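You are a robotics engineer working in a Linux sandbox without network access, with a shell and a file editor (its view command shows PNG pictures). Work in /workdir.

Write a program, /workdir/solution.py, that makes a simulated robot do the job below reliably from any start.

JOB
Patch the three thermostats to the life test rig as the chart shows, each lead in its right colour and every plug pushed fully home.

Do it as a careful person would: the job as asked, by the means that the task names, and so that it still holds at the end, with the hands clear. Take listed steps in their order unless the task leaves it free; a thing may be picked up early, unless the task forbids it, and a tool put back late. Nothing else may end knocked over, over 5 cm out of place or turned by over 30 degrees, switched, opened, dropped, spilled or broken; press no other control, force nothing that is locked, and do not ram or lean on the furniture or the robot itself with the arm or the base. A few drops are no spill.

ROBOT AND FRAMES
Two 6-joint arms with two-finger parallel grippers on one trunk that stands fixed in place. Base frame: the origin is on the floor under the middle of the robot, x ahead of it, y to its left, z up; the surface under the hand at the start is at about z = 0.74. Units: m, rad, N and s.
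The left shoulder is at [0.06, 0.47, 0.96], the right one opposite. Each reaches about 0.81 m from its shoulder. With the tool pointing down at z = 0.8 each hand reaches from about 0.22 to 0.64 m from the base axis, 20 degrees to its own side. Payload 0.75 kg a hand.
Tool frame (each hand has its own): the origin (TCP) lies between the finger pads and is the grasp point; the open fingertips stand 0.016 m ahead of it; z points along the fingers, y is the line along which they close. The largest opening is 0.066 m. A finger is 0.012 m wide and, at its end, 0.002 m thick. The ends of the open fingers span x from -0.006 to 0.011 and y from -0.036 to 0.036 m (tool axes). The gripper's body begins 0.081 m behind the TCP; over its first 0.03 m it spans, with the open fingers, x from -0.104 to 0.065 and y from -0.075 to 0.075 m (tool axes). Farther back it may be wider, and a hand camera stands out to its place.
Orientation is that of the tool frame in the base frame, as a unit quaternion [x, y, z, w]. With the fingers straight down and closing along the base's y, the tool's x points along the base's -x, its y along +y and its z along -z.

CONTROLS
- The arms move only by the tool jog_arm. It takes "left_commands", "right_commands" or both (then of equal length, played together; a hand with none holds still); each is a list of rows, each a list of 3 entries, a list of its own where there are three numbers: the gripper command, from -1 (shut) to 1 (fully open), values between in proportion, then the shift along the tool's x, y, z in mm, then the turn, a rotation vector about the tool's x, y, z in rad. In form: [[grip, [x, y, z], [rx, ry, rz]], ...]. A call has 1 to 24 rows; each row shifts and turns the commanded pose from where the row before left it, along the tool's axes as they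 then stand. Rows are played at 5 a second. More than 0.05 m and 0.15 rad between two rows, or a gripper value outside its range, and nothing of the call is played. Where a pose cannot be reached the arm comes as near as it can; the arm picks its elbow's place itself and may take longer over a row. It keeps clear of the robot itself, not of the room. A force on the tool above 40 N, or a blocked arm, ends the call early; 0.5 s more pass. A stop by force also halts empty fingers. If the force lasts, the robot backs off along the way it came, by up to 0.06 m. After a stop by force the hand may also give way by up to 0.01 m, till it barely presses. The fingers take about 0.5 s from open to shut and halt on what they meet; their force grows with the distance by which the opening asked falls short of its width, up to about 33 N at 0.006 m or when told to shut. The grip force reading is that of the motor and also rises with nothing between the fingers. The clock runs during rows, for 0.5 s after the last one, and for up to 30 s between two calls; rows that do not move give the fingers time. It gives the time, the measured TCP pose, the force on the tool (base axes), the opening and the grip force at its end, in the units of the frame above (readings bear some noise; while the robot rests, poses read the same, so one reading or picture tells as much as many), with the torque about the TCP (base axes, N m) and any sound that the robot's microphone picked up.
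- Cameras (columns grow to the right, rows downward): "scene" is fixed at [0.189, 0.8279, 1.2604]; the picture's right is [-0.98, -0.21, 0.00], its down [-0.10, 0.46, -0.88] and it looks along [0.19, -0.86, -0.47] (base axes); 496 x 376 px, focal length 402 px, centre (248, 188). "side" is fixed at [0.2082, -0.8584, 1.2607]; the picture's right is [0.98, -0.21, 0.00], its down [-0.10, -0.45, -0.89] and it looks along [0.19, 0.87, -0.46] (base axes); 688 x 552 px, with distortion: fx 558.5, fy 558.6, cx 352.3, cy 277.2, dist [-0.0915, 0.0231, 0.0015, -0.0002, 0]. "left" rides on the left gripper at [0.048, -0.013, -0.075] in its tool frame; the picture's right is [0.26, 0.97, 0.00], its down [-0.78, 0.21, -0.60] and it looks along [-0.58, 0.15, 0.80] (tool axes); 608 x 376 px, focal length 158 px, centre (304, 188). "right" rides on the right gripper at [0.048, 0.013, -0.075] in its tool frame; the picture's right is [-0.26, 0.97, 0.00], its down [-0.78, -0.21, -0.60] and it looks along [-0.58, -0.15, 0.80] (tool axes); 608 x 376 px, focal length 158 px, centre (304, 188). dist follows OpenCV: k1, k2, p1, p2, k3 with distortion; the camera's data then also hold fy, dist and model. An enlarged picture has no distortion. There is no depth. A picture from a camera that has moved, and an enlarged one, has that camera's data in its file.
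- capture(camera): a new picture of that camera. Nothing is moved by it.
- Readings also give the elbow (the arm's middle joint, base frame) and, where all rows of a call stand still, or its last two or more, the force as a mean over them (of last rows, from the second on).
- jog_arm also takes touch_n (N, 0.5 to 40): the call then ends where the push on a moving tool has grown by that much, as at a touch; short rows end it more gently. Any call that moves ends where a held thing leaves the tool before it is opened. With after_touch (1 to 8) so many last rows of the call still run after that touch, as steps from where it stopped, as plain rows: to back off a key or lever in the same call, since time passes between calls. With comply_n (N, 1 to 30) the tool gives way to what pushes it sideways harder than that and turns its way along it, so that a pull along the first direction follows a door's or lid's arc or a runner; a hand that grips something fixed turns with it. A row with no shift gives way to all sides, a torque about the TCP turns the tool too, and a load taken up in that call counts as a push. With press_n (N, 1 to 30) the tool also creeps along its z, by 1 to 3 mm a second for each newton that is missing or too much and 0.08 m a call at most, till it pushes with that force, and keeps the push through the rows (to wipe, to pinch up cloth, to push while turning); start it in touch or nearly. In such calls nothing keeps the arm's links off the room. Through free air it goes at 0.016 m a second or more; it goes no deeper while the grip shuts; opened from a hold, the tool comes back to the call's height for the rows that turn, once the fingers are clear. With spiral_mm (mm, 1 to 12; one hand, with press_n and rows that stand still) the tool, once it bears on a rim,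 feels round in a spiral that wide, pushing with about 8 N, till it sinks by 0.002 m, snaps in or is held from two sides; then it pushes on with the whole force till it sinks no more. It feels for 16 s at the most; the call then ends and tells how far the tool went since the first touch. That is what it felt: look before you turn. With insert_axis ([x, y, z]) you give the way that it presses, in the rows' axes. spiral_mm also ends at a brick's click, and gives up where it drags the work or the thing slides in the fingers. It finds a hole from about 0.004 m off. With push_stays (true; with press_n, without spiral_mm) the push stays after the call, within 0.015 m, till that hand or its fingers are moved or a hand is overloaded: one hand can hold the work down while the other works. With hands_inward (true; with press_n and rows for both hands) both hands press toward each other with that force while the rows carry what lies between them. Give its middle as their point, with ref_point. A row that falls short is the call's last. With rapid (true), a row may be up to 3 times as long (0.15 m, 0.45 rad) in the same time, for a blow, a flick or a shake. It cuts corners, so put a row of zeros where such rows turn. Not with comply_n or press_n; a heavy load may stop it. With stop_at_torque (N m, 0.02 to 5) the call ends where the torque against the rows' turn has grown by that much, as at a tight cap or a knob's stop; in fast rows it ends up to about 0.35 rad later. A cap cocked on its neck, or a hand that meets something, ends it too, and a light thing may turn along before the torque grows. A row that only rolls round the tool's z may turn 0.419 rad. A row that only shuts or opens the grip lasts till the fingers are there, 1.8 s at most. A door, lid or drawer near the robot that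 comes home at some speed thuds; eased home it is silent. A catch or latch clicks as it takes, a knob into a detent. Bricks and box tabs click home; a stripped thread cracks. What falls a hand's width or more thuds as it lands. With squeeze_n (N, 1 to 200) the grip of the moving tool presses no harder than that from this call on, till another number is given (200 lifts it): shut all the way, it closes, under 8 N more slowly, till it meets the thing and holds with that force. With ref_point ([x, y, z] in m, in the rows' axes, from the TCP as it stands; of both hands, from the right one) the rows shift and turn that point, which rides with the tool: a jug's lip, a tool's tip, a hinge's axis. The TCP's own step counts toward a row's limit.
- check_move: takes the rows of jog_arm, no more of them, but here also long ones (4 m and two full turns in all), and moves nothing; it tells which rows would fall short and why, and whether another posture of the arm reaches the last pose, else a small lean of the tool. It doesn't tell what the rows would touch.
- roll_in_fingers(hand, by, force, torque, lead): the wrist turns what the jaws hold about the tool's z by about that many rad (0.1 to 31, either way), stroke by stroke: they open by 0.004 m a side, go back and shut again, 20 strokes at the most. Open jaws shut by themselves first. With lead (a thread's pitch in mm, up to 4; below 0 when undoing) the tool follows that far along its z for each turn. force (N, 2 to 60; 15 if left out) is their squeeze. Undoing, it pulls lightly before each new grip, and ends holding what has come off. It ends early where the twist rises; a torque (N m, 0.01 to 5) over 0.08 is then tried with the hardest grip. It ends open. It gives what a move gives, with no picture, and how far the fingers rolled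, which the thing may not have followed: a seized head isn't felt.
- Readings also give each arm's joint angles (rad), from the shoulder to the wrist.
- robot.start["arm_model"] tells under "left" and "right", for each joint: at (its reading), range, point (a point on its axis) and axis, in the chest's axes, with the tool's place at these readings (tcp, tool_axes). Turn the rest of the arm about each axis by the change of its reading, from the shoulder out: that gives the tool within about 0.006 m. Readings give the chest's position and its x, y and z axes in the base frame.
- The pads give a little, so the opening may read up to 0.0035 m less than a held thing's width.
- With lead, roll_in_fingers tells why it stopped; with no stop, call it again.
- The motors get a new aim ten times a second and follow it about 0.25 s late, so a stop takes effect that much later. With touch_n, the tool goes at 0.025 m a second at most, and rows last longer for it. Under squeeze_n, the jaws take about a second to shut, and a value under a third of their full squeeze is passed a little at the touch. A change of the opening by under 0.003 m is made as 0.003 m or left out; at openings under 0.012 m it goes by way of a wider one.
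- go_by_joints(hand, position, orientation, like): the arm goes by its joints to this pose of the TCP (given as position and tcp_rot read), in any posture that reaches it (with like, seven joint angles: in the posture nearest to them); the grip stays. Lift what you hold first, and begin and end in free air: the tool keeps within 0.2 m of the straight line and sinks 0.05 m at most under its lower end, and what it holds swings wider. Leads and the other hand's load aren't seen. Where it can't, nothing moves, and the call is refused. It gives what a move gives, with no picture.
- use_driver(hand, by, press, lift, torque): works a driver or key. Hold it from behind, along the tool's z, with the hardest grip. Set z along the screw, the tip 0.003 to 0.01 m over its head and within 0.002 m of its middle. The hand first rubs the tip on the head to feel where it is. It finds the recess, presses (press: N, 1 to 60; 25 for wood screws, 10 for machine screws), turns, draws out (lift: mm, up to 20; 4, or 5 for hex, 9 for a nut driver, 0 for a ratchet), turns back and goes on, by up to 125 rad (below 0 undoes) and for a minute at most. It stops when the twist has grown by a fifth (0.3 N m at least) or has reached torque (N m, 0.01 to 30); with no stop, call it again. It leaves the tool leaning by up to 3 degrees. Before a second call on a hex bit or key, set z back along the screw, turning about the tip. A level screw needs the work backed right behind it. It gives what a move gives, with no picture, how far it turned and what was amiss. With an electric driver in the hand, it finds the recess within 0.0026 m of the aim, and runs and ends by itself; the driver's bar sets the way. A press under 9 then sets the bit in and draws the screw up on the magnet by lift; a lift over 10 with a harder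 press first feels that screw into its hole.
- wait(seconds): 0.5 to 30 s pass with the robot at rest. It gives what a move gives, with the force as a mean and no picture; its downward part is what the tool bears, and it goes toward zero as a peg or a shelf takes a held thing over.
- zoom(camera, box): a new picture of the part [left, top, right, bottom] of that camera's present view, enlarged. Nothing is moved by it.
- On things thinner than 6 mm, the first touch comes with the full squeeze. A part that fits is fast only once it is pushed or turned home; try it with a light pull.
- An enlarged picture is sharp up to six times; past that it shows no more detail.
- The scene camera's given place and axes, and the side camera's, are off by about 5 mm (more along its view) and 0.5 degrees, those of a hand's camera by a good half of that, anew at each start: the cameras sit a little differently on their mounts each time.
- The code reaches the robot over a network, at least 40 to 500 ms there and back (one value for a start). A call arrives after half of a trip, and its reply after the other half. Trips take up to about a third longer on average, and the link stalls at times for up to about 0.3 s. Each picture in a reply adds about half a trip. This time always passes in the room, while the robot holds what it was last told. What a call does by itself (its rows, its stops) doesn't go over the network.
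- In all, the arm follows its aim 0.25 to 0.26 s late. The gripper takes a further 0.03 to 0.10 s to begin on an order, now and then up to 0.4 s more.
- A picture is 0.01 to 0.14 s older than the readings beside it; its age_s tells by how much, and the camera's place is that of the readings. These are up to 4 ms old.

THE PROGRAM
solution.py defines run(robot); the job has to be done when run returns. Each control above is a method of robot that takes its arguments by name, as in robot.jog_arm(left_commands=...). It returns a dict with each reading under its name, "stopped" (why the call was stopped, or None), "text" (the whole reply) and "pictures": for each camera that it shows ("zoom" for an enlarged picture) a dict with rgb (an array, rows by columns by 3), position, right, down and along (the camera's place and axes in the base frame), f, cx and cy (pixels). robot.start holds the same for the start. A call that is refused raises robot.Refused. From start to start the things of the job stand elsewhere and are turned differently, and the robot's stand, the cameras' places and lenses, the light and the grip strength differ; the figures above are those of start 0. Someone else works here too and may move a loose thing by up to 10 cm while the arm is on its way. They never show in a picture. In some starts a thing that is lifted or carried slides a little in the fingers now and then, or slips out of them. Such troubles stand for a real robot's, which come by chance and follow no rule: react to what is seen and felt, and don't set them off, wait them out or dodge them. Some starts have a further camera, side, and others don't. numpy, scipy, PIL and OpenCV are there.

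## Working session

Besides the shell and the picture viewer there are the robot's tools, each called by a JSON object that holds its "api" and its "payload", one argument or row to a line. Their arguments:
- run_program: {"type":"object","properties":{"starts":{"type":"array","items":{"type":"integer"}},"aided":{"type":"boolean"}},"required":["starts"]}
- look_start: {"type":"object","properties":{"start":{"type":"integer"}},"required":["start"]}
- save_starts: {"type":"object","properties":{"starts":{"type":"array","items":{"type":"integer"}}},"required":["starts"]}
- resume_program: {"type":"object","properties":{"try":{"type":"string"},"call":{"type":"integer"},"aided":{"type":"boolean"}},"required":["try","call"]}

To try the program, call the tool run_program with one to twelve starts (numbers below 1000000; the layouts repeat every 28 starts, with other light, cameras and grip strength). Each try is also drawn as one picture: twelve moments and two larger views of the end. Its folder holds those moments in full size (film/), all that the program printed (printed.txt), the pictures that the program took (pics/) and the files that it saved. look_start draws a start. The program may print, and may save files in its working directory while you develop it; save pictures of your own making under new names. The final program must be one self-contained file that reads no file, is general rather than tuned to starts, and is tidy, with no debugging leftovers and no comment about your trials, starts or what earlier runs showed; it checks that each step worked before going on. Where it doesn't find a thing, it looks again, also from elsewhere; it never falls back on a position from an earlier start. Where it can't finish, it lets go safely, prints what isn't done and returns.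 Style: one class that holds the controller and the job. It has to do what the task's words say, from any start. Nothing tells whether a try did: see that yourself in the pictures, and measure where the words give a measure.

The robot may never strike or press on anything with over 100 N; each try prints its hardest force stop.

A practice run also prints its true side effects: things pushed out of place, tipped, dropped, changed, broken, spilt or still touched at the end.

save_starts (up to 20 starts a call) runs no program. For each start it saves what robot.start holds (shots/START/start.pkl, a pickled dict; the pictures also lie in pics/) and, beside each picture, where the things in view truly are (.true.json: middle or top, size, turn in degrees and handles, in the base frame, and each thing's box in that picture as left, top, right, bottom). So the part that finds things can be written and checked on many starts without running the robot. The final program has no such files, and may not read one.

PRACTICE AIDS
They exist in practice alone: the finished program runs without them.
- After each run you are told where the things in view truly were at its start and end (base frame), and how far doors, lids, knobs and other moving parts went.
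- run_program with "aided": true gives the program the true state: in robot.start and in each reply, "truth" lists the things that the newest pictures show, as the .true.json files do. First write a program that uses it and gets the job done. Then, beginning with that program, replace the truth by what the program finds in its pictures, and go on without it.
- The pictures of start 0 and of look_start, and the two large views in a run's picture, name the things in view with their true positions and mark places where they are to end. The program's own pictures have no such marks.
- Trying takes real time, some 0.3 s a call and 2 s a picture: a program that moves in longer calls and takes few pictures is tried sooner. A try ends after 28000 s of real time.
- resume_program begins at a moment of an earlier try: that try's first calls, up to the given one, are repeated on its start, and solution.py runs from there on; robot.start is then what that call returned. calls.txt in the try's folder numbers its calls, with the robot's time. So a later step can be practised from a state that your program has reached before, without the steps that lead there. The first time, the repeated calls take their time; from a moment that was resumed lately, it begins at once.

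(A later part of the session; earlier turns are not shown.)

```bash
cd /workdir; ls; ls src tmp runs; cat src/a_head.py
```

```text
e.py
lib0.py
pics
runs
shots
solution.py
src
start0
tmp
vis.py
runs:
003_start0
004_start0
005_start0
006_start0
006_start1
006_start3
006_start8
007_start0
007_start8
008_start0
008_start8

src:
a_head.py
b_core.py
x1.py
x2.py

tmp:
a.png
b.png
mont.py
obs.pkl
rings.py
t1.py
t2.py
t3.py
t4.py
t5.py
t6.py
tri.py
"""Patch three thermostats to the life test rig, using the hand cameras."""
from types import SimpleNamespace as Record

import cv2
import numpy as np
from scipy.optimize import least_squares
from scipy.spatial.transform import Rotation

HANDS = ("left", "right")
SIDE = {"left": 1, "right": -1}
COLOURS = ("red", "blue", "yellow")
EX, EY, EZ = np.eye(3)

# The rig: along its front, each station has tabs 1, 2, 3, then LIVE, LOAD, COUNT.
SOCKET_NAMES = ("tab 1", "tab 2", "tab 3", "LIVE", "LOAD", "COUNT")
RING_KINDS = ("white",) * 3 + COLOURS
SOCKET_OFFSETS = np.array([0.25 * station + step - 0.344 for station in range(3)
                           for step in (0, 0.036, 0.072, 0.116, 0.152, 0.188)])
SOCKET_HEIGHT = 0.036
RING_RADIUS = 0.009
BENCH_Z = 0.74

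# A plug's frame has its origin where the pin leaves the body, and x along the pin.
PIN_LENGTH = 0.016
BODY_LENGTH = 0.030
PLUG_REAR = 0.038
HALF_WIDTH = 0.006

JOINTS = [0, 1, 3, 4, 5, 6]
FULL_OPENING = 0.066
FINGER_END = 0.016


def rot(vector):
    """Rotation matrices of one or many rotation vectors."""
    return Rotation.from_rotvec(vector).as_matrix()


def rotvec(matrix):
    return Rotation.from_matrix(matrix).as_rotvec()


def norm(vector):
    return np.linalg.norm(vector, axis=-1)


def tool_axes(yaw=0.0, pitch=0.0, roll=0.0):
    """Tool axes with the fingers down, pitched forward, rolled and turned (degrees)."""
    yaw, pitch, roll = np.radians([yaw, pitch, roll])
    return rot(yaw * EZ) @ rot(roll * EX) @ rot(-pitch * EY) @ np.diag([-1.0, 1.0, -1.0])


def project(view, points):
    local = (np.asarray(points) - view.origin) @ view.axes
    return local[..., :2] / np.maximum(local[..., 2:], 1e-3) * view.f + view.centre


def sight_lines(view, pixels):
    """Directions of pixels in the camera's own axes."""
    flat = (np.asarray(pixels, float) - view.centre) / view.f
    return np.concatenate([flat, np.ones(flat.shape[:-1] + (1,))], -1)


def on_plane(view, pixels, point, normal):
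    rays = sight_lines(view, pixels) @ view.axes.T
    return view.origin + rays * ((point - view.origin) @ normal / (rays @ normal))[..., None]


def sample(image, pixels):
    """Image values at an array of pixel positions; zero outside the image."""
    grid = pixels.reshape(-1, pixels.shape[-2], 2).astype(np.float32)
    values = cv2.remap(image, grid[..., 0], grid[..., 1], cv2.INTER_LINEAR)
    return values.reshape(pixels.shape[:-1] + image.shape[2:])


def in_picture(view, pixels, margin=1.0):
    rows, columns = view.image.shape[:2]
    return ((pixels >= margin) & (pixels <= [columns - 1 - margin, rows - 1 - margin])).all(-1)


def tint(rgb, colour):
    """How purely pixels show a lead colour, whatever their brightness: 0 to 1."""
    r, g, b = rgb[..., 0], rgb[..., 1], rgb[..., 2]
    if colour == "red":
        other = np.maximum(g, b)
        value = (r - other) / (r + other + 12) / 0.6
    elif colour == "blue":
        value = (b - r) / (b + r + 12) / 0.6
    else:
        value = np.minimum((g - b) / (g + b + 12) / 0.7, (r - 0.6 * g) / (r + g + 12) / 0.18)
    return np.clip(value, 0, 1)


def plug_parts():
    """Corner points of a plug's three convex parts: body, boot and pin."""
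    def octagon(x, half):
        return [(x, a * p, b * q) for a in (1, -1) for b in (1, -1)
                for p, q in ((half, half - 1.5), (half - 1.5, half))]

    def circle(x, radius):
        return [(x, radius * np.cos(t), radius * np.sin(t)) for t in np.arange(24) * np.pi / 12]

    body = octagon(0, 4.3) + octagon(-1.7, 6) + octagon(-28.3, 6) + octagon(-30, 4.3)
    boot = circle(-30, 4) + circle(-36.5, 4) + circle(-38, 2.5)
    pin = circle(0, 1.8) + circle(14.9, 1.8) + circle(15.5, 1.2)
    return [np.array(part) / 1000 for part in (body, boot, pin)]


PLUG_PARTS = plug_parts()


def plug_outline(view, origin, axes, spacing=3.0):
    """Points on a plug's silhouette (plug frame), their picture normals, and which are pin."""
    pixels = [project(view, part @ axes.T + origin).astype(np.float32) for part in PLUG_PARTS]
    hulls = [cv2.convexHull(part, returnPoints=False)[:, 0] for part in pixels]
    points, normals, is_pin = [], [], []
    for k, (part, flat, hull) in enumerate(zip(PLUG_PARTS, pixels, hulls)):
        ahead = np.roll(hull, -1)
        sides = flat[ahead] - flat[hull]
        ends = np.r_[0, np.cumsum(norm(sides))]
        for along in np.arange(spacing / 2, min(ends[-1], 2000), spacing):
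            side = np.searchsorted(ends, along) - 1
            length = ends[side + 1] - ends[side]
            t = (along - ends[side]) / length
            pixel = flat[hull[side]] + t * sides[side]
            normal = sides[side, ::-1] * [1, -1] / length
            normal *= np.sign((pixel - flat.mean(0)) @ normal)
            outside = tuple(map(float, pixel + normal))
            if all(cv2.pointPolygonTest(pixels[o][hulls[o]], outside, True) < -1
                   for o in range(3) if o != k):
                points.append(part[hull[side]] * (1 - t) + part[ahead[side]] * t)
                normals.append(normal)
                is_pin.append(k == 2)
    return np.array(points), np.array(normals), np.array(is_pin, bool)


def plug_edges(view, pixels, normals, is_pin, colour, reach):
    """Distance along each normal to the plug's edge in the picture, and where one was found."""
    steps = np.arange(-reach - 3, reach + 3.01, 0.5)
    lines = pixels[:, None] + normals[:, None] * steps[None, :, None]
    rgb = sample(view.image, lines)
    coloured = tint(rgb, colour)
    steel = np.minimum(rgb[..., 0], 1.2 * rgb[..., 2]) * (1 - coloured)
    steel /= max(np.percentile(steel[is_pin], 85) if is_pin.any() else 0, 20)
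    inside = np.where(is_pin[:, None], steel, coloured)
    drop = inside[:, :-8] - inside[:, 8:]
    contrast = norm(np.sqrt(rgb[:, 2:-6] + 4) - np.sqrt(rgb[:, 6:-2] + 4))
    steps = steps[4:-4]
    best = (drop * contrast * np.exp(-0.5 * (steps / reach) ** 2)).argmax(1)
    near = np.abs(np.arange(len(steps)) - best[:, None]) <= 3
    weight = norm(rgb[:, 3:-5] - rgb[:, 5:-3]) ** 2 * near + 1e-9
    found = (in_picture(view, lines).all(1) & (drop[np.arange(len(best)), best] > 0.25)
             & (best > 0) & (best < len(steps) - 1))
    return weight @ steps / weight.sum(1), found


def fit_plug(view, origin, axes, colour, spread, reaches=(8, 5, 3, 3)):
    """Fit a plug's pose to its outline. spread: prior shift and turn along the plug's axes."""
    def pose(x):
        return origin + axes @ x[:3], axes @ rot(x[3:])

    def misses(x):
        at, turned = pose(x)
        return ((project(view, points @ turned.T + at) - edges) * normals).sum(1)

    x, prior = np.zeros(6), np.asarray(spread, float) ** -2
    for reach in reaches:
        at, turned = pose(x)
        points, normals, is_pin = plug_outline(view, at, turned)
        if len(points) < 15:
            return None
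        pixels = project(view, points @ turned.T + at)
        shift, found = plug_edges(view, pixels, normals, is_pin, colour, reach)
        edges = pixels + normals * shift[:, None]
        if found.sum() < 12:
            return None
        for _ in range(3):
            miss = misses(x)
            slope = np.array([misses(x + step) - miss for step in np.eye(6) * 1e-5]).T / 1e-5
            weight = found * np.where(is_pin, 0.4, 1) / (1 + (4 * miss / reach) ** 2) * (3 / reach) ** 2
            x -= np.linalg.solve(slope.T @ (slope * weight[:, None]) + np.diag(prior),
                                 slope.T @ (weight * miss) + prior * x)
    close = found & (np.abs(misses(x)) < 1.3)
    at, turned = pose(x)
    return Record(colour=colour, origin=at, axes=turned, body_share=close[~is_pin].mean(),
                  pin_share=close[is_pin].mean() if is_pin.any() else 0.0)


def fit_ring(view, centre, axes, roundness=0.0005):
    """Fit the rim of a socket's ring near centre, in the plane of axes' y and z."""
    angles = np.arange(72) * np.pi / 36
    cos, sin = np.cos(angles), np.sin(angles)
    spokes = cos[:, None] * axes[:, 1] + sin[:, None] * axes[:, 2]
    basis = np.c_[np.ones(72), cos, sin, np.cos(2 * angles), np.sin(2 * angles)]
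    prior = np.array([0.002, 0.01, 0.01, roundness, roundness]) ** -2.0
    radii = np.arange(0.0045, 0.0135, 0.0001)
    for tolerance in (0.0008, 0.0004, 0.0002):
        lines = project(view, centre + spokes[:, None] * radii[None, :, None])
        rgb = sample(view.image, lines)
        inner = rgb[:, 3:15].mean(1)
        paint = np.median(inner[norm(inner) >= np.percentile(norm(inner), 55)], 0)
        step = norm(rgb[:, 6:] - rgb[:, :-6])
        likeness = norm(np.sqrt(rgb + 4) - np.sqrt(paint + 4))
        score = step * (np.roll(likeness, 5, 1)[:, :-6] < 2.5) * (likeness[:, 6:] > likeness[:, :-6])
        score[:, :8] = 0
        best = score.argmax(1)
        weight = step ** 2 * (np.abs(np.arange(step.shape[1]) - best[:, None]) <= 6) + 1e-9
        rim = weight @ radii[3:-3] / weight.sum(1) - RING_RADIUS
        found = (score.max(1) > 12) & in_picture(view, lines[np.arange(72), best + 6])
        if found.sum() < 14:
            return None
        x = np.zeros(5)
        for scale in (0.002, 0.001, tolerance, tolerance, tolerance):
            weight = found / (1 + ((rim - basis @ x) / scale) ** 2) ** 2 / 0.0003 ** 2
            x = np.linalg.solve(basis.T @ (basis * weight[:, None]) + np.diag(prior), basis.T @ (weight * rim))
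        centre = centre + axes[:, 1:] @ x[1:3]
    close = found & (np.abs(rim - basis @ x) < 0.0003)
    purity = {colour: tint(paint, colour) for colour in COLOURS}
    kind = max(purity, key=purity.get)
    if purity[kind] < 0.55:
        kind = "white" if paint.min() > 0.45 * paint.max() else None
    return Record(centre=centre, radius=RING_RADIUS + x[0], kind=kind, share=close.mean(),
                  lopsided=norm(basis[close, 1:3].mean(0)) if close.any() else 1.0)


def find_rings(view, point, axes):
    """All whole socket rings that a view shows near the rig's front plane."""
    cell = 0.0007
    across = np.arange(-0.32, 0.32, cell) + (view.origin - point) @ axes[:, 1]
    up = np.arange(-0.08, 0.06, cell)
    grid = point + across[None, :, None] * axes[:, 1] + up[:, None, None] * axes[:, 2]
    bright = np.log(sample(view.image, project(view, grid)).max(2) + 12)
    circle = np.zeros((17, 17), np.uint8)
    cv2.circle(circle, (8, 8), 8, 1)
    score = cv2.erode(bright, circle) - cv2.blur(bright, (3, 3))
    peaks = np.argwhere((score > 0.35) & (score == cv2.dilate(score, np.ones((15, 15)))))
    rings = [fit_ring(view, grid[row, column], axes) for row, column in peaks[:60]]
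    return [ring for ring in rings
            if ring and ring.kind and ring.share > 0.7 and abs(ring.radius / RING_RADIUS - 1) < 0.3]
```

```bash
cd /workdir; cat src/b_core.py; cat src/x1.py
```

```text
class Trouble(Exception):
    """A step did not work out."""


class Patcher:
    """Arm control, self-calibration and the patching job."""

    # Half width of each joint's friction band (rad).
    PLAY = np.array([0.0055, 0.0100, 0.0075, 0.0035, 0.0027, 0.0050])
    # Expected size of an arm's errors: joint offsets, sag, camera shift, camera turn.
    ERROR_SPREAD = np.r_[0.03, 0.015, 0.025, 0.07, 0.035, 0.06, 1e-6, [0.08] * 5, [0.003] * 3, [0.005] * 3]
    RIG_GUESS = np.array([0.54, 0.0, BENCH_Z + SOCKET_HEIGHT, 0.0])
    RIG_SPREAD = np.array([0.2, 0.2, 0.002, 0.05])

    def __init__(self, robot):
        self.robot = robot
        self.reading = robot.start
        self.arms = {hand: self.describe_arm(hand) for hand in HANDS}
        self.rig = self.RIG_GUESS.copy()
        self.ring_sightings = []

    # ------------------------------------------------------------------ arm model

    def describe_arm(self, hand):
        start = self.robot.start
        model, picture = start["arm_model"][hand], start["pictures"][hand]
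        tcp = np.array(start[hand + "_position"])
        tool = rot(rotvec(np.array(model["tool_axes"]).T))
        joint_axes = np.array(model["axis"])[JOINTS]
        camera = rot(rotvec(np.array([picture[key] for key in ("right", "down", "along")]).T))
        zero = np.array(model["at"])[JOINTS]
        return Record(
            hand=hand, zero=zero, limits=np.array(model["range"])[JOINTS], tcp=tcp, tool=tool,
            joint_axes=joint_axes / norm(joint_axes)[:, None],
            joint_points=np.array(model["point"])[JOINTS] + tcp - model["tcp"],
            mount=(picture["position"] - tcp) @ tool, mount_axes=tool.T @ camera, picture=picture,
            errors=np.zeros(len(self.ERROR_SPREAD)), q=zero.copy(), lead=np.zeros(6),
            play=self.PLAY.copy(), grip=1.0)

    @staticmethod
    def chain(arm, q):
        """Tool pose, joint axes and joint points for one or many sets of joint angles."""
        turn, shift = np.eye(3), np.zeros(q.shape[:-1] + (3,))
        axes, points = [], []
        for j, (axis, point) in enumerate(zip(arm.joint_axes, arm.joint_points)):
            points.append(turn @ point + shift)
            turn = turn @ rot((q[..., j, None] - arm.zero[j]) * axis)
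            shift = points[-1] - turn @ point
            axes.append(turn @ axis)
        return turn @ arm.tcp + shift, turn @ arm.tool, np.stack(axes, -2), np.stack(points, -2)

    def true_chain(self, arm, q, errors=None):
        """Like chain, with the joints' offsets and their sag under the hand's weight."""
        errors = arm.errors if errors is None else errors
        tcp, tool, axes, points = self.chain(arm, q)
        weight_at = (tcp - 0.09 * tool[..., 2])[..., None, :]
        load = (np.cross(weight_at - points, -EZ) * axes).sum(-1)
        return self.chain(arm, q + errors[:6] + errors[6:12] * load)

    def camera_pose(self, arm, q, errors=None):
        errors = arm.errors if errors is None else errors
        tcp, tool = self.true_chain(arm, q, errors)[:2]
        return tcp + tool @ (arm.mount + errors[12:15]), tool @ arm.mount_axes @ rot(errors[15:])

    def solve(self, arm, tcp, tool, q, true=True):
        """Joint angles near q for a tool pose, or None."""
        q = np.array(q, float)
        for _ in range(40):
            at, turned, axes, points = (self.true_chain if true else self.chain)(arm, q)
            miss = np.r_[tcp - at, 0.2 * rotvec(tool @ turned.T)]
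            if norm(miss) < 2e-5:
                break
            slope = np.vstack([np.cross(axes, at - points).T, 0.2 * axes.T])
            step = np.linalg.solve(slope.T @ slope + 2e-5 * np.eye(6), slope.T @ miss)
            q = np.clip(q + step * min(1, 0.35 / np.abs(step).max()), *arm.limits.T)
        return q if norm(miss) < 0.001 else None

    def joints_at(self, arm, tcp, tool, rough):
        """Joint angles that go with a pose reading, finer than the joints' own readings."""
        q = self.solve(arm, tcp, tool, rough, true=False)
        return rough if q is None or np.abs(q - rough).max() > 0.05 else q

    def pose(self, arm):
        return self.true_chain(arm, arm.q)[:2]

    # ------------------------------------------------------------------ motion

    def jog(self, arm, rows, aim=None, **options):
        """Play rows, and keep track of how far each joint's command leads the joint."""
        before = arm.q
        self.reading = reading = self.robot.jog_arm(**{arm.hand + "_commands": rows}, **options)
        arm.q = self.joints_at(arm, np.array(reading[arm.hand + "_position"]),
                               Rotation.from_quat(reading[arm.hand + "_tcp_rot"]).as_matrix(),
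                               np.array(reading[arm.hand + "_joint angles"])[JOINTS])
        aim = before + arm.lead if aim is None else aim
        arm.lead = aim - arm.q
        return reading

    def rows_through(self, arm, aims, step):
        """Rows that lead the commanded pose in straight lines through these joint angles."""
        rows = []
        at, turned = self.chain(arm, arm.q + arm.lead)[:2]
        for aim in aims:
            tcp, tool = self.chain(arm, aim)[:2]
            turn = rotvec(turned.T @ tool)
            count = int(max(norm(tcp - at) / step, norm(turn) / 0.12)) + 1
            for k in range(count):
                shift = (tcp - at) @ turned @ rot(turn * k / count) / count
                rows.append([arm.grip, (1000 * shift).tolist(), (turn / count).tolist()])
            at, turned = tcp, tool
        return rows

    def move(self, arm, *poses, step=0.03, **options):
        """Go through true tool poses in free air, allowing for the joints' friction."""
        aims = [arm.q]
        for tcp, tool in poses:
            aims.append(self.solve(arm, tcp, tool, aims[-1]))
            if aims[-1] is None:
                raise Trouble(f"the {arm.hand} arm cannot reach {np.round(tcp, 3)}")
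        travel = aims[-1] - aims[-2]
        share = np.clip(np.abs(travel) / 0.0012 - 0.4, 0, 1)
        aims[-1] = aims[-1] + share * 0.9 * np.sign(travel) * arm.play + (1 - share) * arm.lead
        before = arm.q
        rows = self.rows_through(arm, aims[1:], step)
        for first in range(0, len(rows), 24):
            reading = self.jog(arm, rows[first:first + 24], aims[-1], **options)
            if reading["stopped"]:
                break
        moved = np.abs(arm.q - before) > 0.004
        arm.lead = np.where(moved & (share > 0.99), np.sign(travel) * arm.play,
                            np.clip(arm.lead, -arm.play, arm.play))
        return reading

    def settle(self, arm, tcp, tool, tolerance=0.001, tries=5):
        """Repeat small moves till the tool is within tolerance of the pose."""
        for _ in range(tries):
            if norm(self.pose(arm)[0] - tcp) < tolerance:
                break
            self.move(arm, (tcp, tool))
        return norm(self.pose(arm)[0] - tcp)

    def set_opening(self, arm, opening, rows=2):
        arm.grip = 2 * opening / FULL_OPENING - 1
        reading = self.jog(arm, [[arm.grip, [0, 0, 0], [0, 0, 0]]] * rows)
        return reading[arm.hand + "_opening"]

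    # ------------------------------------------------------------------ pictures

    def aim_view(self, view):
        view.origin, view.axes = self.camera_pose(view.arm, view.q)
        return view

    def blind_view(self, arm, q=None):
        """The geometry of the hand camera's whole picture, without taking it."""
        picture = arm.picture
        return self.aim_view(Record(arm=arm, q=arm.q if q is None else q, f=picture["f"], image=picture["rgb"],
                                    centre=np.array([picture["cx"], picture["cy"]]) - 0.5))

    def look(self, arm, points, margin=4):
        """An enlarged picture from the hand camera that takes in these points."""
        whole = self.blind_view(arm)
        size = np.array(whole.image.shape[1::-1])
        pixels = np.clip(project(whole, points), 0, size)
        low, high = pixels.min(0) - margin, pixels.max(0) + margin
        half = size / 2 * np.clip(((high - low) / size).max(), 1 / 6.3, 1)
        middle = np.clip((low + high) / 2, half, size - half)
        box = np.round(np.r_[middle - half, middle + half]).astype(int).tolist()
        picture = self.robot.zoom(camera=arm.hand, box=box)["pictures"]["zoom"]
        tool = rot(rotvec(np.array([picture[key] for key in ("right", "down", "along")]).T)) @ arm.mount_axes.T
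        arm.q = self.joints_at(arm, picture["position"] - tool @ arm.mount, tool, arm.q)
        return self.aim_view(Record(
            arm=arm, q=arm.q, f=picture["f"], centre=np.array([picture["cx"], picture["cy"]]) - 0.5,
            image=cv2.GaussianBlur(picture["rgb"].astype(np.float32), (0, 0), 0.8)))

    # ------------------------------------------------------------------ the rig

    def rig_axes(self):
        return rot(self.rig[3] * EZ)

    def sockets(self, rig=None):
        rig = self.rig if rig is None else rig
        return rig[:3] - SOCKET_OFFSETS[:, None] * rot(rig[3] * EZ)[:, 1]

    def note_ring(self, view, index, ring):
        line = sight_lines(view, project(view, ring.centre))
        self.ring_sightings.append(Record(hand=view.arm.hand, q=view.q, index=index, line=line / norm(line)))

    def calibrate(self, scales=(0.001,)):
        """Fit the rig's place and both arms' errors to all sightings of sockets."""
        count = len(self.ERROR_SPREAD)
        spread = np.r_[self.RIG_SPREAD, self.ERROR_SPREAD, self.ERROR_SPREAD]
        guess = np.r_[self.RIG_GUESS, np.zeros(2 * count)]
        groups = []
        for k, hand in enumerate(HANDS):
            seen = [s for s in self.ring_sightings if s.hand == hand]
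            if seen:
                postures, which = np.unique([s.q for s in seen], axis=0, return_inverse=True)
                groups.append((self.arms[hand], slice(4 + k * count, 4 + (k + 1) * count), postures,
                               which.ravel(), [s.index for s in seen], np.array([s.line for s in seen])))

        def misses(x):
            values, parts = guess + x * spread, []
            for arm, part, postures, which, indices, lines in groups:
                origins, axes = self.camera_pose(arm, postures, values[part])
                local = np.einsum("ni,nij->nj", self.sockets(values[:4])[indices] - origins[which], axes[which])
                parts.append(local - lines * norm(local)[:, None])
            return np.vstack(parts)

        def residuals(x, scale):
            miss = misses(x)
            return np.r_[(miss / (1 + (norm(miss)[:, None] / scale) ** 2) ** 0.4).ravel() / 0.0004, x]

        x = (np.r_[self.rig, self.arms["left"].errors, self.arms["right"].errors] - guess) / spread
        for scale in scales:
            x = least_squares(residuals, x, args=(scale,), max_nfev=12).x
        values = guess + x * spread
        self.rig = values[:4]
        self.arms["left"].errors, self.arms["right"].errors = values[4:].reshape(2, count)
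        return np.median(norm(misses(x)))

    def name_rings(self, views, gate, coloured_only=False):
        """Match the rings in these views with the rig's sockets."""
        self.ring_sightings = []
        for view in views:
            self.aim_view(view)
            for ring in find_rings(view, self.rig[:3], self.rig_axes()):
                if coloured_only and (ring.kind == "white" or abs(ring.centre[1] - view.origin[1]) > 0.19):
                    continue
                distances = norm(self.sockets() - ring.centre)
                distances[np.array(RING_KINDS * 3) != ring.kind] = np.inf
                if distances.min() < gate:
                    self.note_ring(view, distances.argmin(), ring)

    def park(self, arm):
        tcp, tool = self.pose(arm)
        self.move(arm, (np.r_[min(tcp[0], 0.42), tcp[1], max(tcp[2], 0.90)], tool),
                  (np.array([0.36, 0.38 * SIDE[arm.hand], 0.96]), tool_axes()), step=0.045)

    def survey_rig(self):
        """Look at the sockets from several postures, to find the rig and calibrate both arms."""
        views = []
        self.park(self.arms["right"])
        for hand, arm in self.arms.items():
            side = SIDE[hand]
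            for x, y, z, yaw, pitch, roll in ((0.42, 0.30, 0.90, 0, 30, 0), (0.42, 0.14, 0.90, 15, 35, 0),
                                              (0.41, 0.00, 0.88, -15, 35, 0), (0.42, 0.02, 0.83, 0, 20, 25),
                                              (0.42, 0.14, 0.81, 30, 15, 0), (0.42, 0.20, 0.81, -30, 15, 0),
                                              (0.42, 0.30, 0.81, 0, 15, 0)):
                self.move(arm, (np.array([x, side * y, z]), tool_axes(side * yaw, pitch, -side * roll)), step=0.04)
                self.set_opening(arm, FULL_OPENING, rows=1)
                origin = self.blind_view(arm).origin
                ahead = origin[1] + side * np.tan(np.radians(yaw)) * (self.rig[0] - origin[0])
                for middle in (-0.12, 0.12) if pitch > 25 else (0,):
                    views.append(self.look(arm, [[self.rig[0], ahead + middle + dy, self.rig[2] + dz]
                                                 for dy in (-0.13, 0.13) for dz in (-0.04, 0.04)]))
            self.park(arm)
        self.name_rings(views, 0.12, coloured_only=True)
        self.calibrate((0.03, 0.005))
        for gate in (0.012, 0.005):
            self.name_rings(views, gate)
            miss = self.calibrate((0.004, 0.001))
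        return miss

import pickle,time
np.set_printoptions(precision=2,suppress=True,linewidth=200,floatmode='fixed')
def force(P,arm): return np.array(P.reading.get(arm.hand+'_mean force',P.reading[arm.hand+'_ft_force']))
def run(robot):
    P=Patcher(robot); t0=time.time()
    print('miss',P.survey_rig()*1e3,len(P.ring_sightings),sorted({int(s.index) for s in P.ring_sightings}),P.rig*1e3,time.time()-t0)
    for a in P.arms.values(): print(np.degrees(a.errors[:12]),a.errors[12:]*1e3)
    pickle.dump((P.arms,P.rig,P.ring_sightings),open('state.pkl','wb'))
    arm=P.arms['left']; rng=np.random.default_rng(0)
    for i in range(8):
        p=np.array([.44,.25,.82])+rng.normal(0,[.02,.05,.01])*(1 if i%2==0 else 0); R=tool_axes(0,20)
        if i%2: p=P.pose(arm)[0]+rng.normal(0,.002,3)
        s=''
        for k in range(5):
            P.move(arm,(p,R)); s+=str((P.pose(arm)[0]-p)*1e3)
        print(s,np.degrees(rotvec(P.pose(arm)[1]@R.T)))
```

View /workdir/start0/pics/000_scene.png

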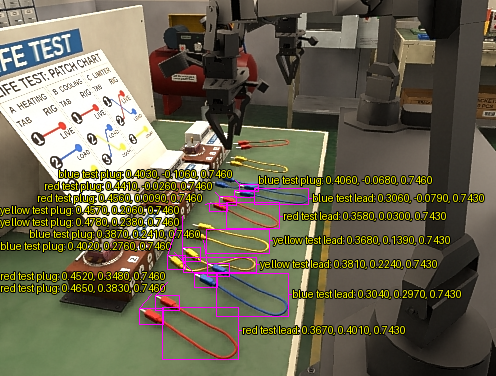

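```bash
cd /workdir; ls runs/005_start0 runs/005_start0/pics | head -80; cat tmp/mont.py; cat runs/008_start0/printed.txt | head -60; ls runs/007_start0
```

```text
runs/005_start0:
calls.txt
film
film.png
log.pkl
pics
printed.txt
solution.py

runs/005_start0/pics:
000_left.json
000_left.png
000_right.json
000_right.png
000_scene.json
000_scene.png
000_side.json
000_side.png
002_left.json
002_left.png
003_zoom.json
003_zoom.png
004_zoom.json
004_zoom.png
005_zoom.json
005_zoom.png
007_left.json
007_left.png
008_zoom.json
008_zoom.png
009_zoom.json
009_zoom.png
010_zoom.json
010_zoom.png
013_left.json
013_left.png
014_zoom.json
014_zoom.png
015_zoom.json
015_zoom.png
016_zoom.json
016_zoom.png
020_right.json
020_right.png
021_zoom.json
021_zoom.png
022_zoom.json
022_zoom.png
023_zoom.json
023_zoom.png
025_right.json
025_right.png
026_zoom.json
026_zoom.png
027_zoom.json
027_zoom.png
028_zoom.json
028_zoom.png
034_zoom.json
034_zoom.png
037_zoom.json
037_zoom.png
038_zoom.json
038_zoom.png
041_zoom.json
041_zoom.png
043_left.json
043_left.png
044_zoom.json
044_zoom.png
045_zoom.json
045_zoom.png
import sys,cv2,numpy as np
def mont(ims,cols,out=None,scale=1,labels=None):
    ims=[cv2.imread(i) if isinstance(i,str) else i for i in ims]
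    ims=[cv2.resize(i,None,fx=scale,fy=scale,interpolation=cv2.INTER_CUBIC if scale>1 else cv2.INTER_AREA) for i in ims]
    h=max(i.shape[0] for i in ims);w=max(i.shape[1] for i in ims)
    rows=(len(ims)+cols-1)//cols
    M=np.zeros((rows*h,cols*w,3),np.uint8)
    for k,i in enumerate(ims):
        if i.ndim==2:i=cv2.cvtColor(i,cv2.COLOR_GRAY2BGR)
        M[(k//cols)*h:(k//cols)*h+i.shape[0],(k%cols)*w:(k%cols)*w+i.shape[1]]=i
        if labels: cv2.putText(M,str(labels[k]),((k%cols)*w+4,(k//cols)*h+16),0,.55,(255,0,255),2)
    if out: cv2.imwrite(out,M)
    return M
if __name__=='__main__':
    mont(sys.argv[4:],int(sys.argv[2]),sys.argv[1],float(sys.argv[3]),labels=[a.split('/')[-1][:-4] if 'shots' not in a else a.split('/')[1] for a in sys.argv[4:]])
[  0   1   2   3   4   6   8   8   6   4   2   0  -2  -4  -6  -8 -10 -12 -14 -16 -18 -20 -20 -25 -30 -30 -26 -22 -18 -14 -10  -6  -2  -2 -22 -22  -2  -2 -14 -14  -2  -2]
0 [ -0.5  -0.0   0.9   0.8   1.7  -0.6  -2.0  -2.5  -4.9  -6.9  -8.4 -10.3 -11.1 -13.9 -12.9 -12.7 -12.5 -11.9 -12.1 -13.4 -10.7 -11.0 -10.8 -14.3 -14.6 -14.4 -10.4  -6.0  -4.7  -1.2  -2.7   0.4   0.3  -1.1 -13.6 -13.6  -1.5  -2.7 -14.7 -14.4  -2.1
  -3.9]
1 [ -0.5  -2.5  -1.4  -3.7  -4.0  -2.3  -3.6  -3.5  -5.8  -7.6  -9.7 -11.6 -13.5 -15.4 -17.7 -18.9 -21.3 -22.9 -25.9 -27.8 -27.5 -28.1 -27.7 -29.6 -28.5 -28.3 -23.7 -20.0 -16.1 -12.0  -8.5  -4.3  -6.0  -6.0 -25.7 -25.1  -6.0  -6.2 -18.9 -18.7  -5.7
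  -7.0]
2 [ -0.9  -3.7  -2.2  -8.4 -10.7  -7.4  -8.4  -7.6 -10.2 -12.3 -15.3 -17.1 -18.9 -21.4 -23.7 -23.7 -26.8 -27.2 -24.2 -24.1 -19.4 -20.8 -20.5 -23.2 -22.0 -21.0 -17.3 -14.4  -9.9  -6.7  -9.1  -8.8 -10.9 -10.3 -28.0 -26.4  -7.0  -7.8 -20.4 -20.5 -12.6
 -12.3]
3 [-0.0  2.7  2.3 -0.1 -1.8  4.2  4.8  7.6  5.5  3.5 -1.0 -3.3 -6.1  6.6  2.6  0.4 -0.7 -3.0 -0.0 -1.4 -1.9 -0.3 -0.4  7.6  3.0  3.3  0.1  1.2 10.3  8.5 12.0  2.9  4.4  7.4  0.3  3.2  9.0  9.1  3.4  3.2 10.9 12.0]
4 [ -0.5  -2.0   0.8  -7.4  -9.7  -6.1  -5.7  -4.1  -6.4  -8.7  -9.6 -11.2 -12.4 -11.0 -11.1 -11.4 -15.2 -15.4 -10.6 -10.4  -4.5  -7.1  -7.2 -10.8  -9.6  -8.7  -6.4  -4.3 -10.4  -5.9  -5.9  -6.2  -7.1  -5.7 -17.0 -14.8  -2.9  -3.7 -13.9 -14.1 -12.1
 -10.9]
5 [ -0.4  -0.7  -1.1  -5.4  -4.0  -9.4  -9.7 -12.4 -14.7 -16.6 -14.4 -14.1 -10.5 -13.7 -15.6 -15.6 -15.8 -15.3 -12.4 -14.6 -16.6 -19.2 -18.9 -19.6 -25.1 -25.4 -15.8  -9.1 -20.3 -16.6 -14.7 -11.4  -5.0  -8.7 -17.5 -20.0 -13.0 -14.1 -24.8 -24.3 -15.1
 -18.0]
calls.txt
film
film.png
pics
printed.txt
solution.py
state.pkl
```

```bash
cd /workdir; python3 tmp/mont.py tmp/a.png 2 1 runs/005_start0/pics/{034_zoom,037_zoom,038_zoom,041_zoom,043_left,044_zoom}.png; cat runs/005_start0/calls.txt | cut -c1-200 | tail -22; python3 - <<'E'
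import pickle
s=pickle.load(open('shots/0/start.pkl','rb'))
print(s.keys()); print(s['text'][:1500])
E
```

```text
20 12.6 s zoom
21 12.8 s zoom
22 14.4 s jog_arm
23 14.5 s capture
24 14.7 s zoom
25 14.9 s zoom
26 15.1 s zoom
27 17.1 s jog_arm
28 18.4 s jog_arm
29 20.4 s jog_arm
30 21.2 s jog_arm
31 21.3 s zoom
32 23.6 s jog_arm
33 23.7 s zoom
34 23.9 s zoom
35 24.8 s jog_arm
36 26.0 s jog_arm
37 26.1 s zoom
38 27.2 s jog_arm
39 27.3 s capture
40 27.4 s zoom
41 27.6 s zoom
dict_keys(['stopped', 'text', 't', 'left_position', 'left_tcp_rot', 'left_ft_force', 'left_moment', 'left_opening', 'left_finger_force', 'left_joint angles', 'left_elbow', 'right_position', 'right_tcp_rot', 'right_ft_force', 'right_moment', 'right_opening', 'right_finger_force', 'right_joint angles', 'right_elbow', 'chest position', 'chest axes', 'pictures', 'arm_model'])
t: 0.0
left_position: [0.3664, 0.2016, 1.016]
left_tcp_rot: [0.002, 1.0, 0.008, -0.008]
left_ft_force: [0.9, -0.8, 0.5]
left_moment: [0.01, 0.04, 0.01]
left_opening: 0.066
left_finger_force: 0.1
left_joint angles: [0.719, 0.182, 0.0, 1.484, -0.002, 1.497, 0.716]
left_elbow: [0.1451, 0.3961, 1.2438]
right_position: [0.3133, -0.164, 1.0395]
right_tcp_rot: [-0.002, 1.0, -0.009, -0.007]
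right_ft_force: [-0.3, -0.2, -0.8]
right_moment: [0.07, -0.02, 0.03]
right_opening: 0.066
right_finger_force: 0.2
right_joint angles: [0.88, 0.143, 0.0, 1.459, 0.0, 1.562, 0.874]
right_elbow: [0.1251, -0.3921, 1.2479]
chest position: [0.0001, 0.0002, 0.9601]
chest axes: [[1.0, 0.0, 0.0], [0.0, 1.0, 0.0], [0.0, 0.0, 1.0]]
```

View /workdir/tmp/a.png

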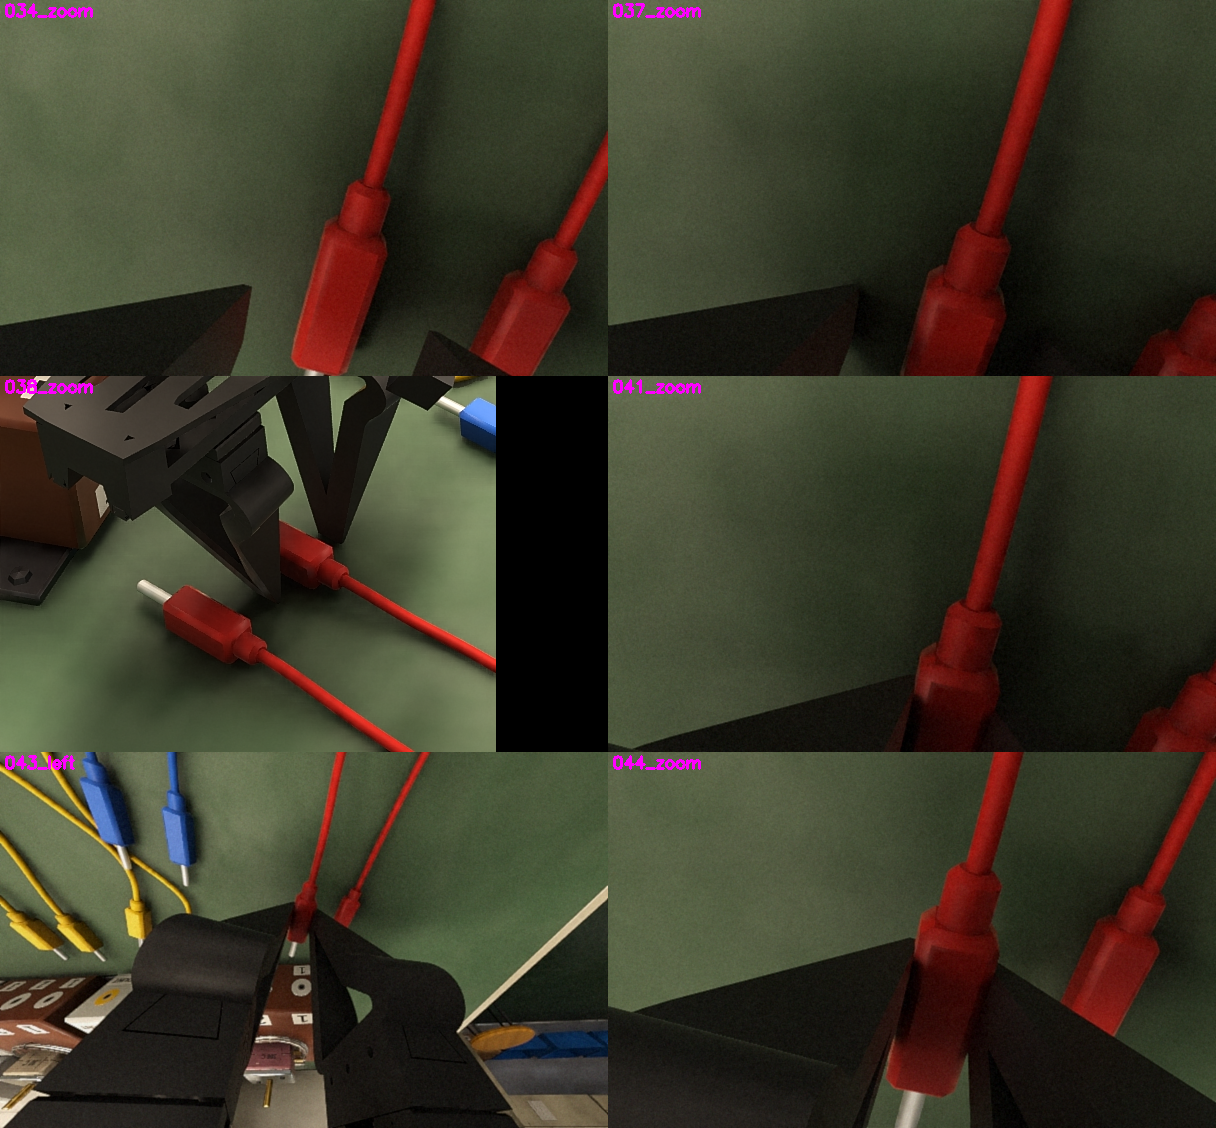

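```bash
cd /workdir; cat tmp/t6.py | head -60; python3 - <<'E'
import pickle
L=pickle.load(open('runs/006_start8/log.pkl','rb'))
print(type(L),len(L))
e=L[1] if isinstance(L,list) else L
print(type(e), e.keys() if hasattr(e,'keys') else [type(x) for x in e])
E
ls runs/007_start8/pics | head -50; cat runs/007_start8/pics/005_zoom.json
```

```text
import sys,pickle,time; sys.path[:0]=['.','tmp','src']
from a_head import *; from mont import mont
def mk(p): return Record(image=cv2.GaussianBlur(p['rgb'].astype(np.float32),(0,0),.8),f=p['f'],centre=np.array([p['cx'],p['cy']])-.5,origin=np.array(p['position']),axes=np.array([p['right'],p['down'],p['along']]).T)
if __name__=='__main__':
  ims=[];t0=time.time();n=0
  for s in (0,1,3,8):
    L=pickle.load(open(f'runs/006_start{s}/log.pkl','rb')); cnt=[]
    for l in [l for l in L if l[0]=='cap' and l[2] is not None]:
        p=l[3]['pictures']['zoom']; v=mk(p); rs=find_rings(v,np.array([.54,0,.776]),np.eye(3)); n+=1
        im=p['rgb'][...,::-1].copy(); cnt.append(len(rs))
        for r in rs:
            t=np.linspace(0,6.3,30); u=project(v,r.centre+r.radius*(np.cos(t)[:,None]*EY+np.sin(t)[:,None]*EZ)); cv2.polylines(im,[u.round().astype(np.int32)],True,(0,255,0),1); cv2.putText(im,r.kind[0]+'%d'%(r.share*100),tuple(u[7].astype(int)),0,.5,(255,0,255),2)
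        if len(cnt) in (2,10,16): ims.append(im)
    print(s,cnt)
  print((time.time()-t0)/n); mont(ims,3,'tmp/a.png',.8)
<class 'list'> 104
<class 'tuple'> [<class 'str'>, <class 'str'>, <class 'NoneType'>, <class 'dict'>, <class 'dict'>]
000_left.json
000_left.png
000_right.json
000_right.png
000_scene.json
000_scene.png
000_side.json
000_side.png
005_zoom.json
005_zoom.png
006_zoom.json
006_zoom.png
009_zoom.json
009_zoom.png
010_zoom.json
010_zoom.png
014_zoom.json
014_zoom.png
015_zoom.json
015_zoom.png
018_zoom.json
018_zoom.png
022_zoom.json
022_zoom.png
025_zoom.json
025_zoom.png
029_zoom.json
029_zoom.png
034_zoom.json
034_zoom.png
035_zoom.json
035_zoom.png
038_zoom.json
038_zoom.png
039_zoom.json
039_zoom.png
043_zoom.json
043_zoom.png
044_zoom.json
044_zoom.png
047_zoom.json
047_zoom.png
051_zoom.json
051_zoom.png
054_zoom.json
054_zoom.png
058_zoom.json
058_zoom.png
{"position": [0.3405, 0.2845, 0.9464], "right": [-0.2192, 0.9652, -0.1427], "down": [0.3661, 0.2169, 0.9049], "along": [0.9044, 0.1461, -0.401], "f": 439.3, "cx": 605.2, "cy": 392.1, "age_s": 0.029}
```

```bash
cd /workdir; python3 tmp/mont.py tmp/a.png 2 1 shots/{8,3,13,20}/pics/000_left.png; ls shots/8 shots/8/pics
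```

```text
shots/8:
pics
start.pkl

shots/8/pics:
000_left.json
000_left.png
000_left.true.json
000_right.json
000_right.png
000_right.true.json
000_scene.json
000_scene.png
000_scene.true.json
000_side.json
000_side.png
000_side.true.json
```

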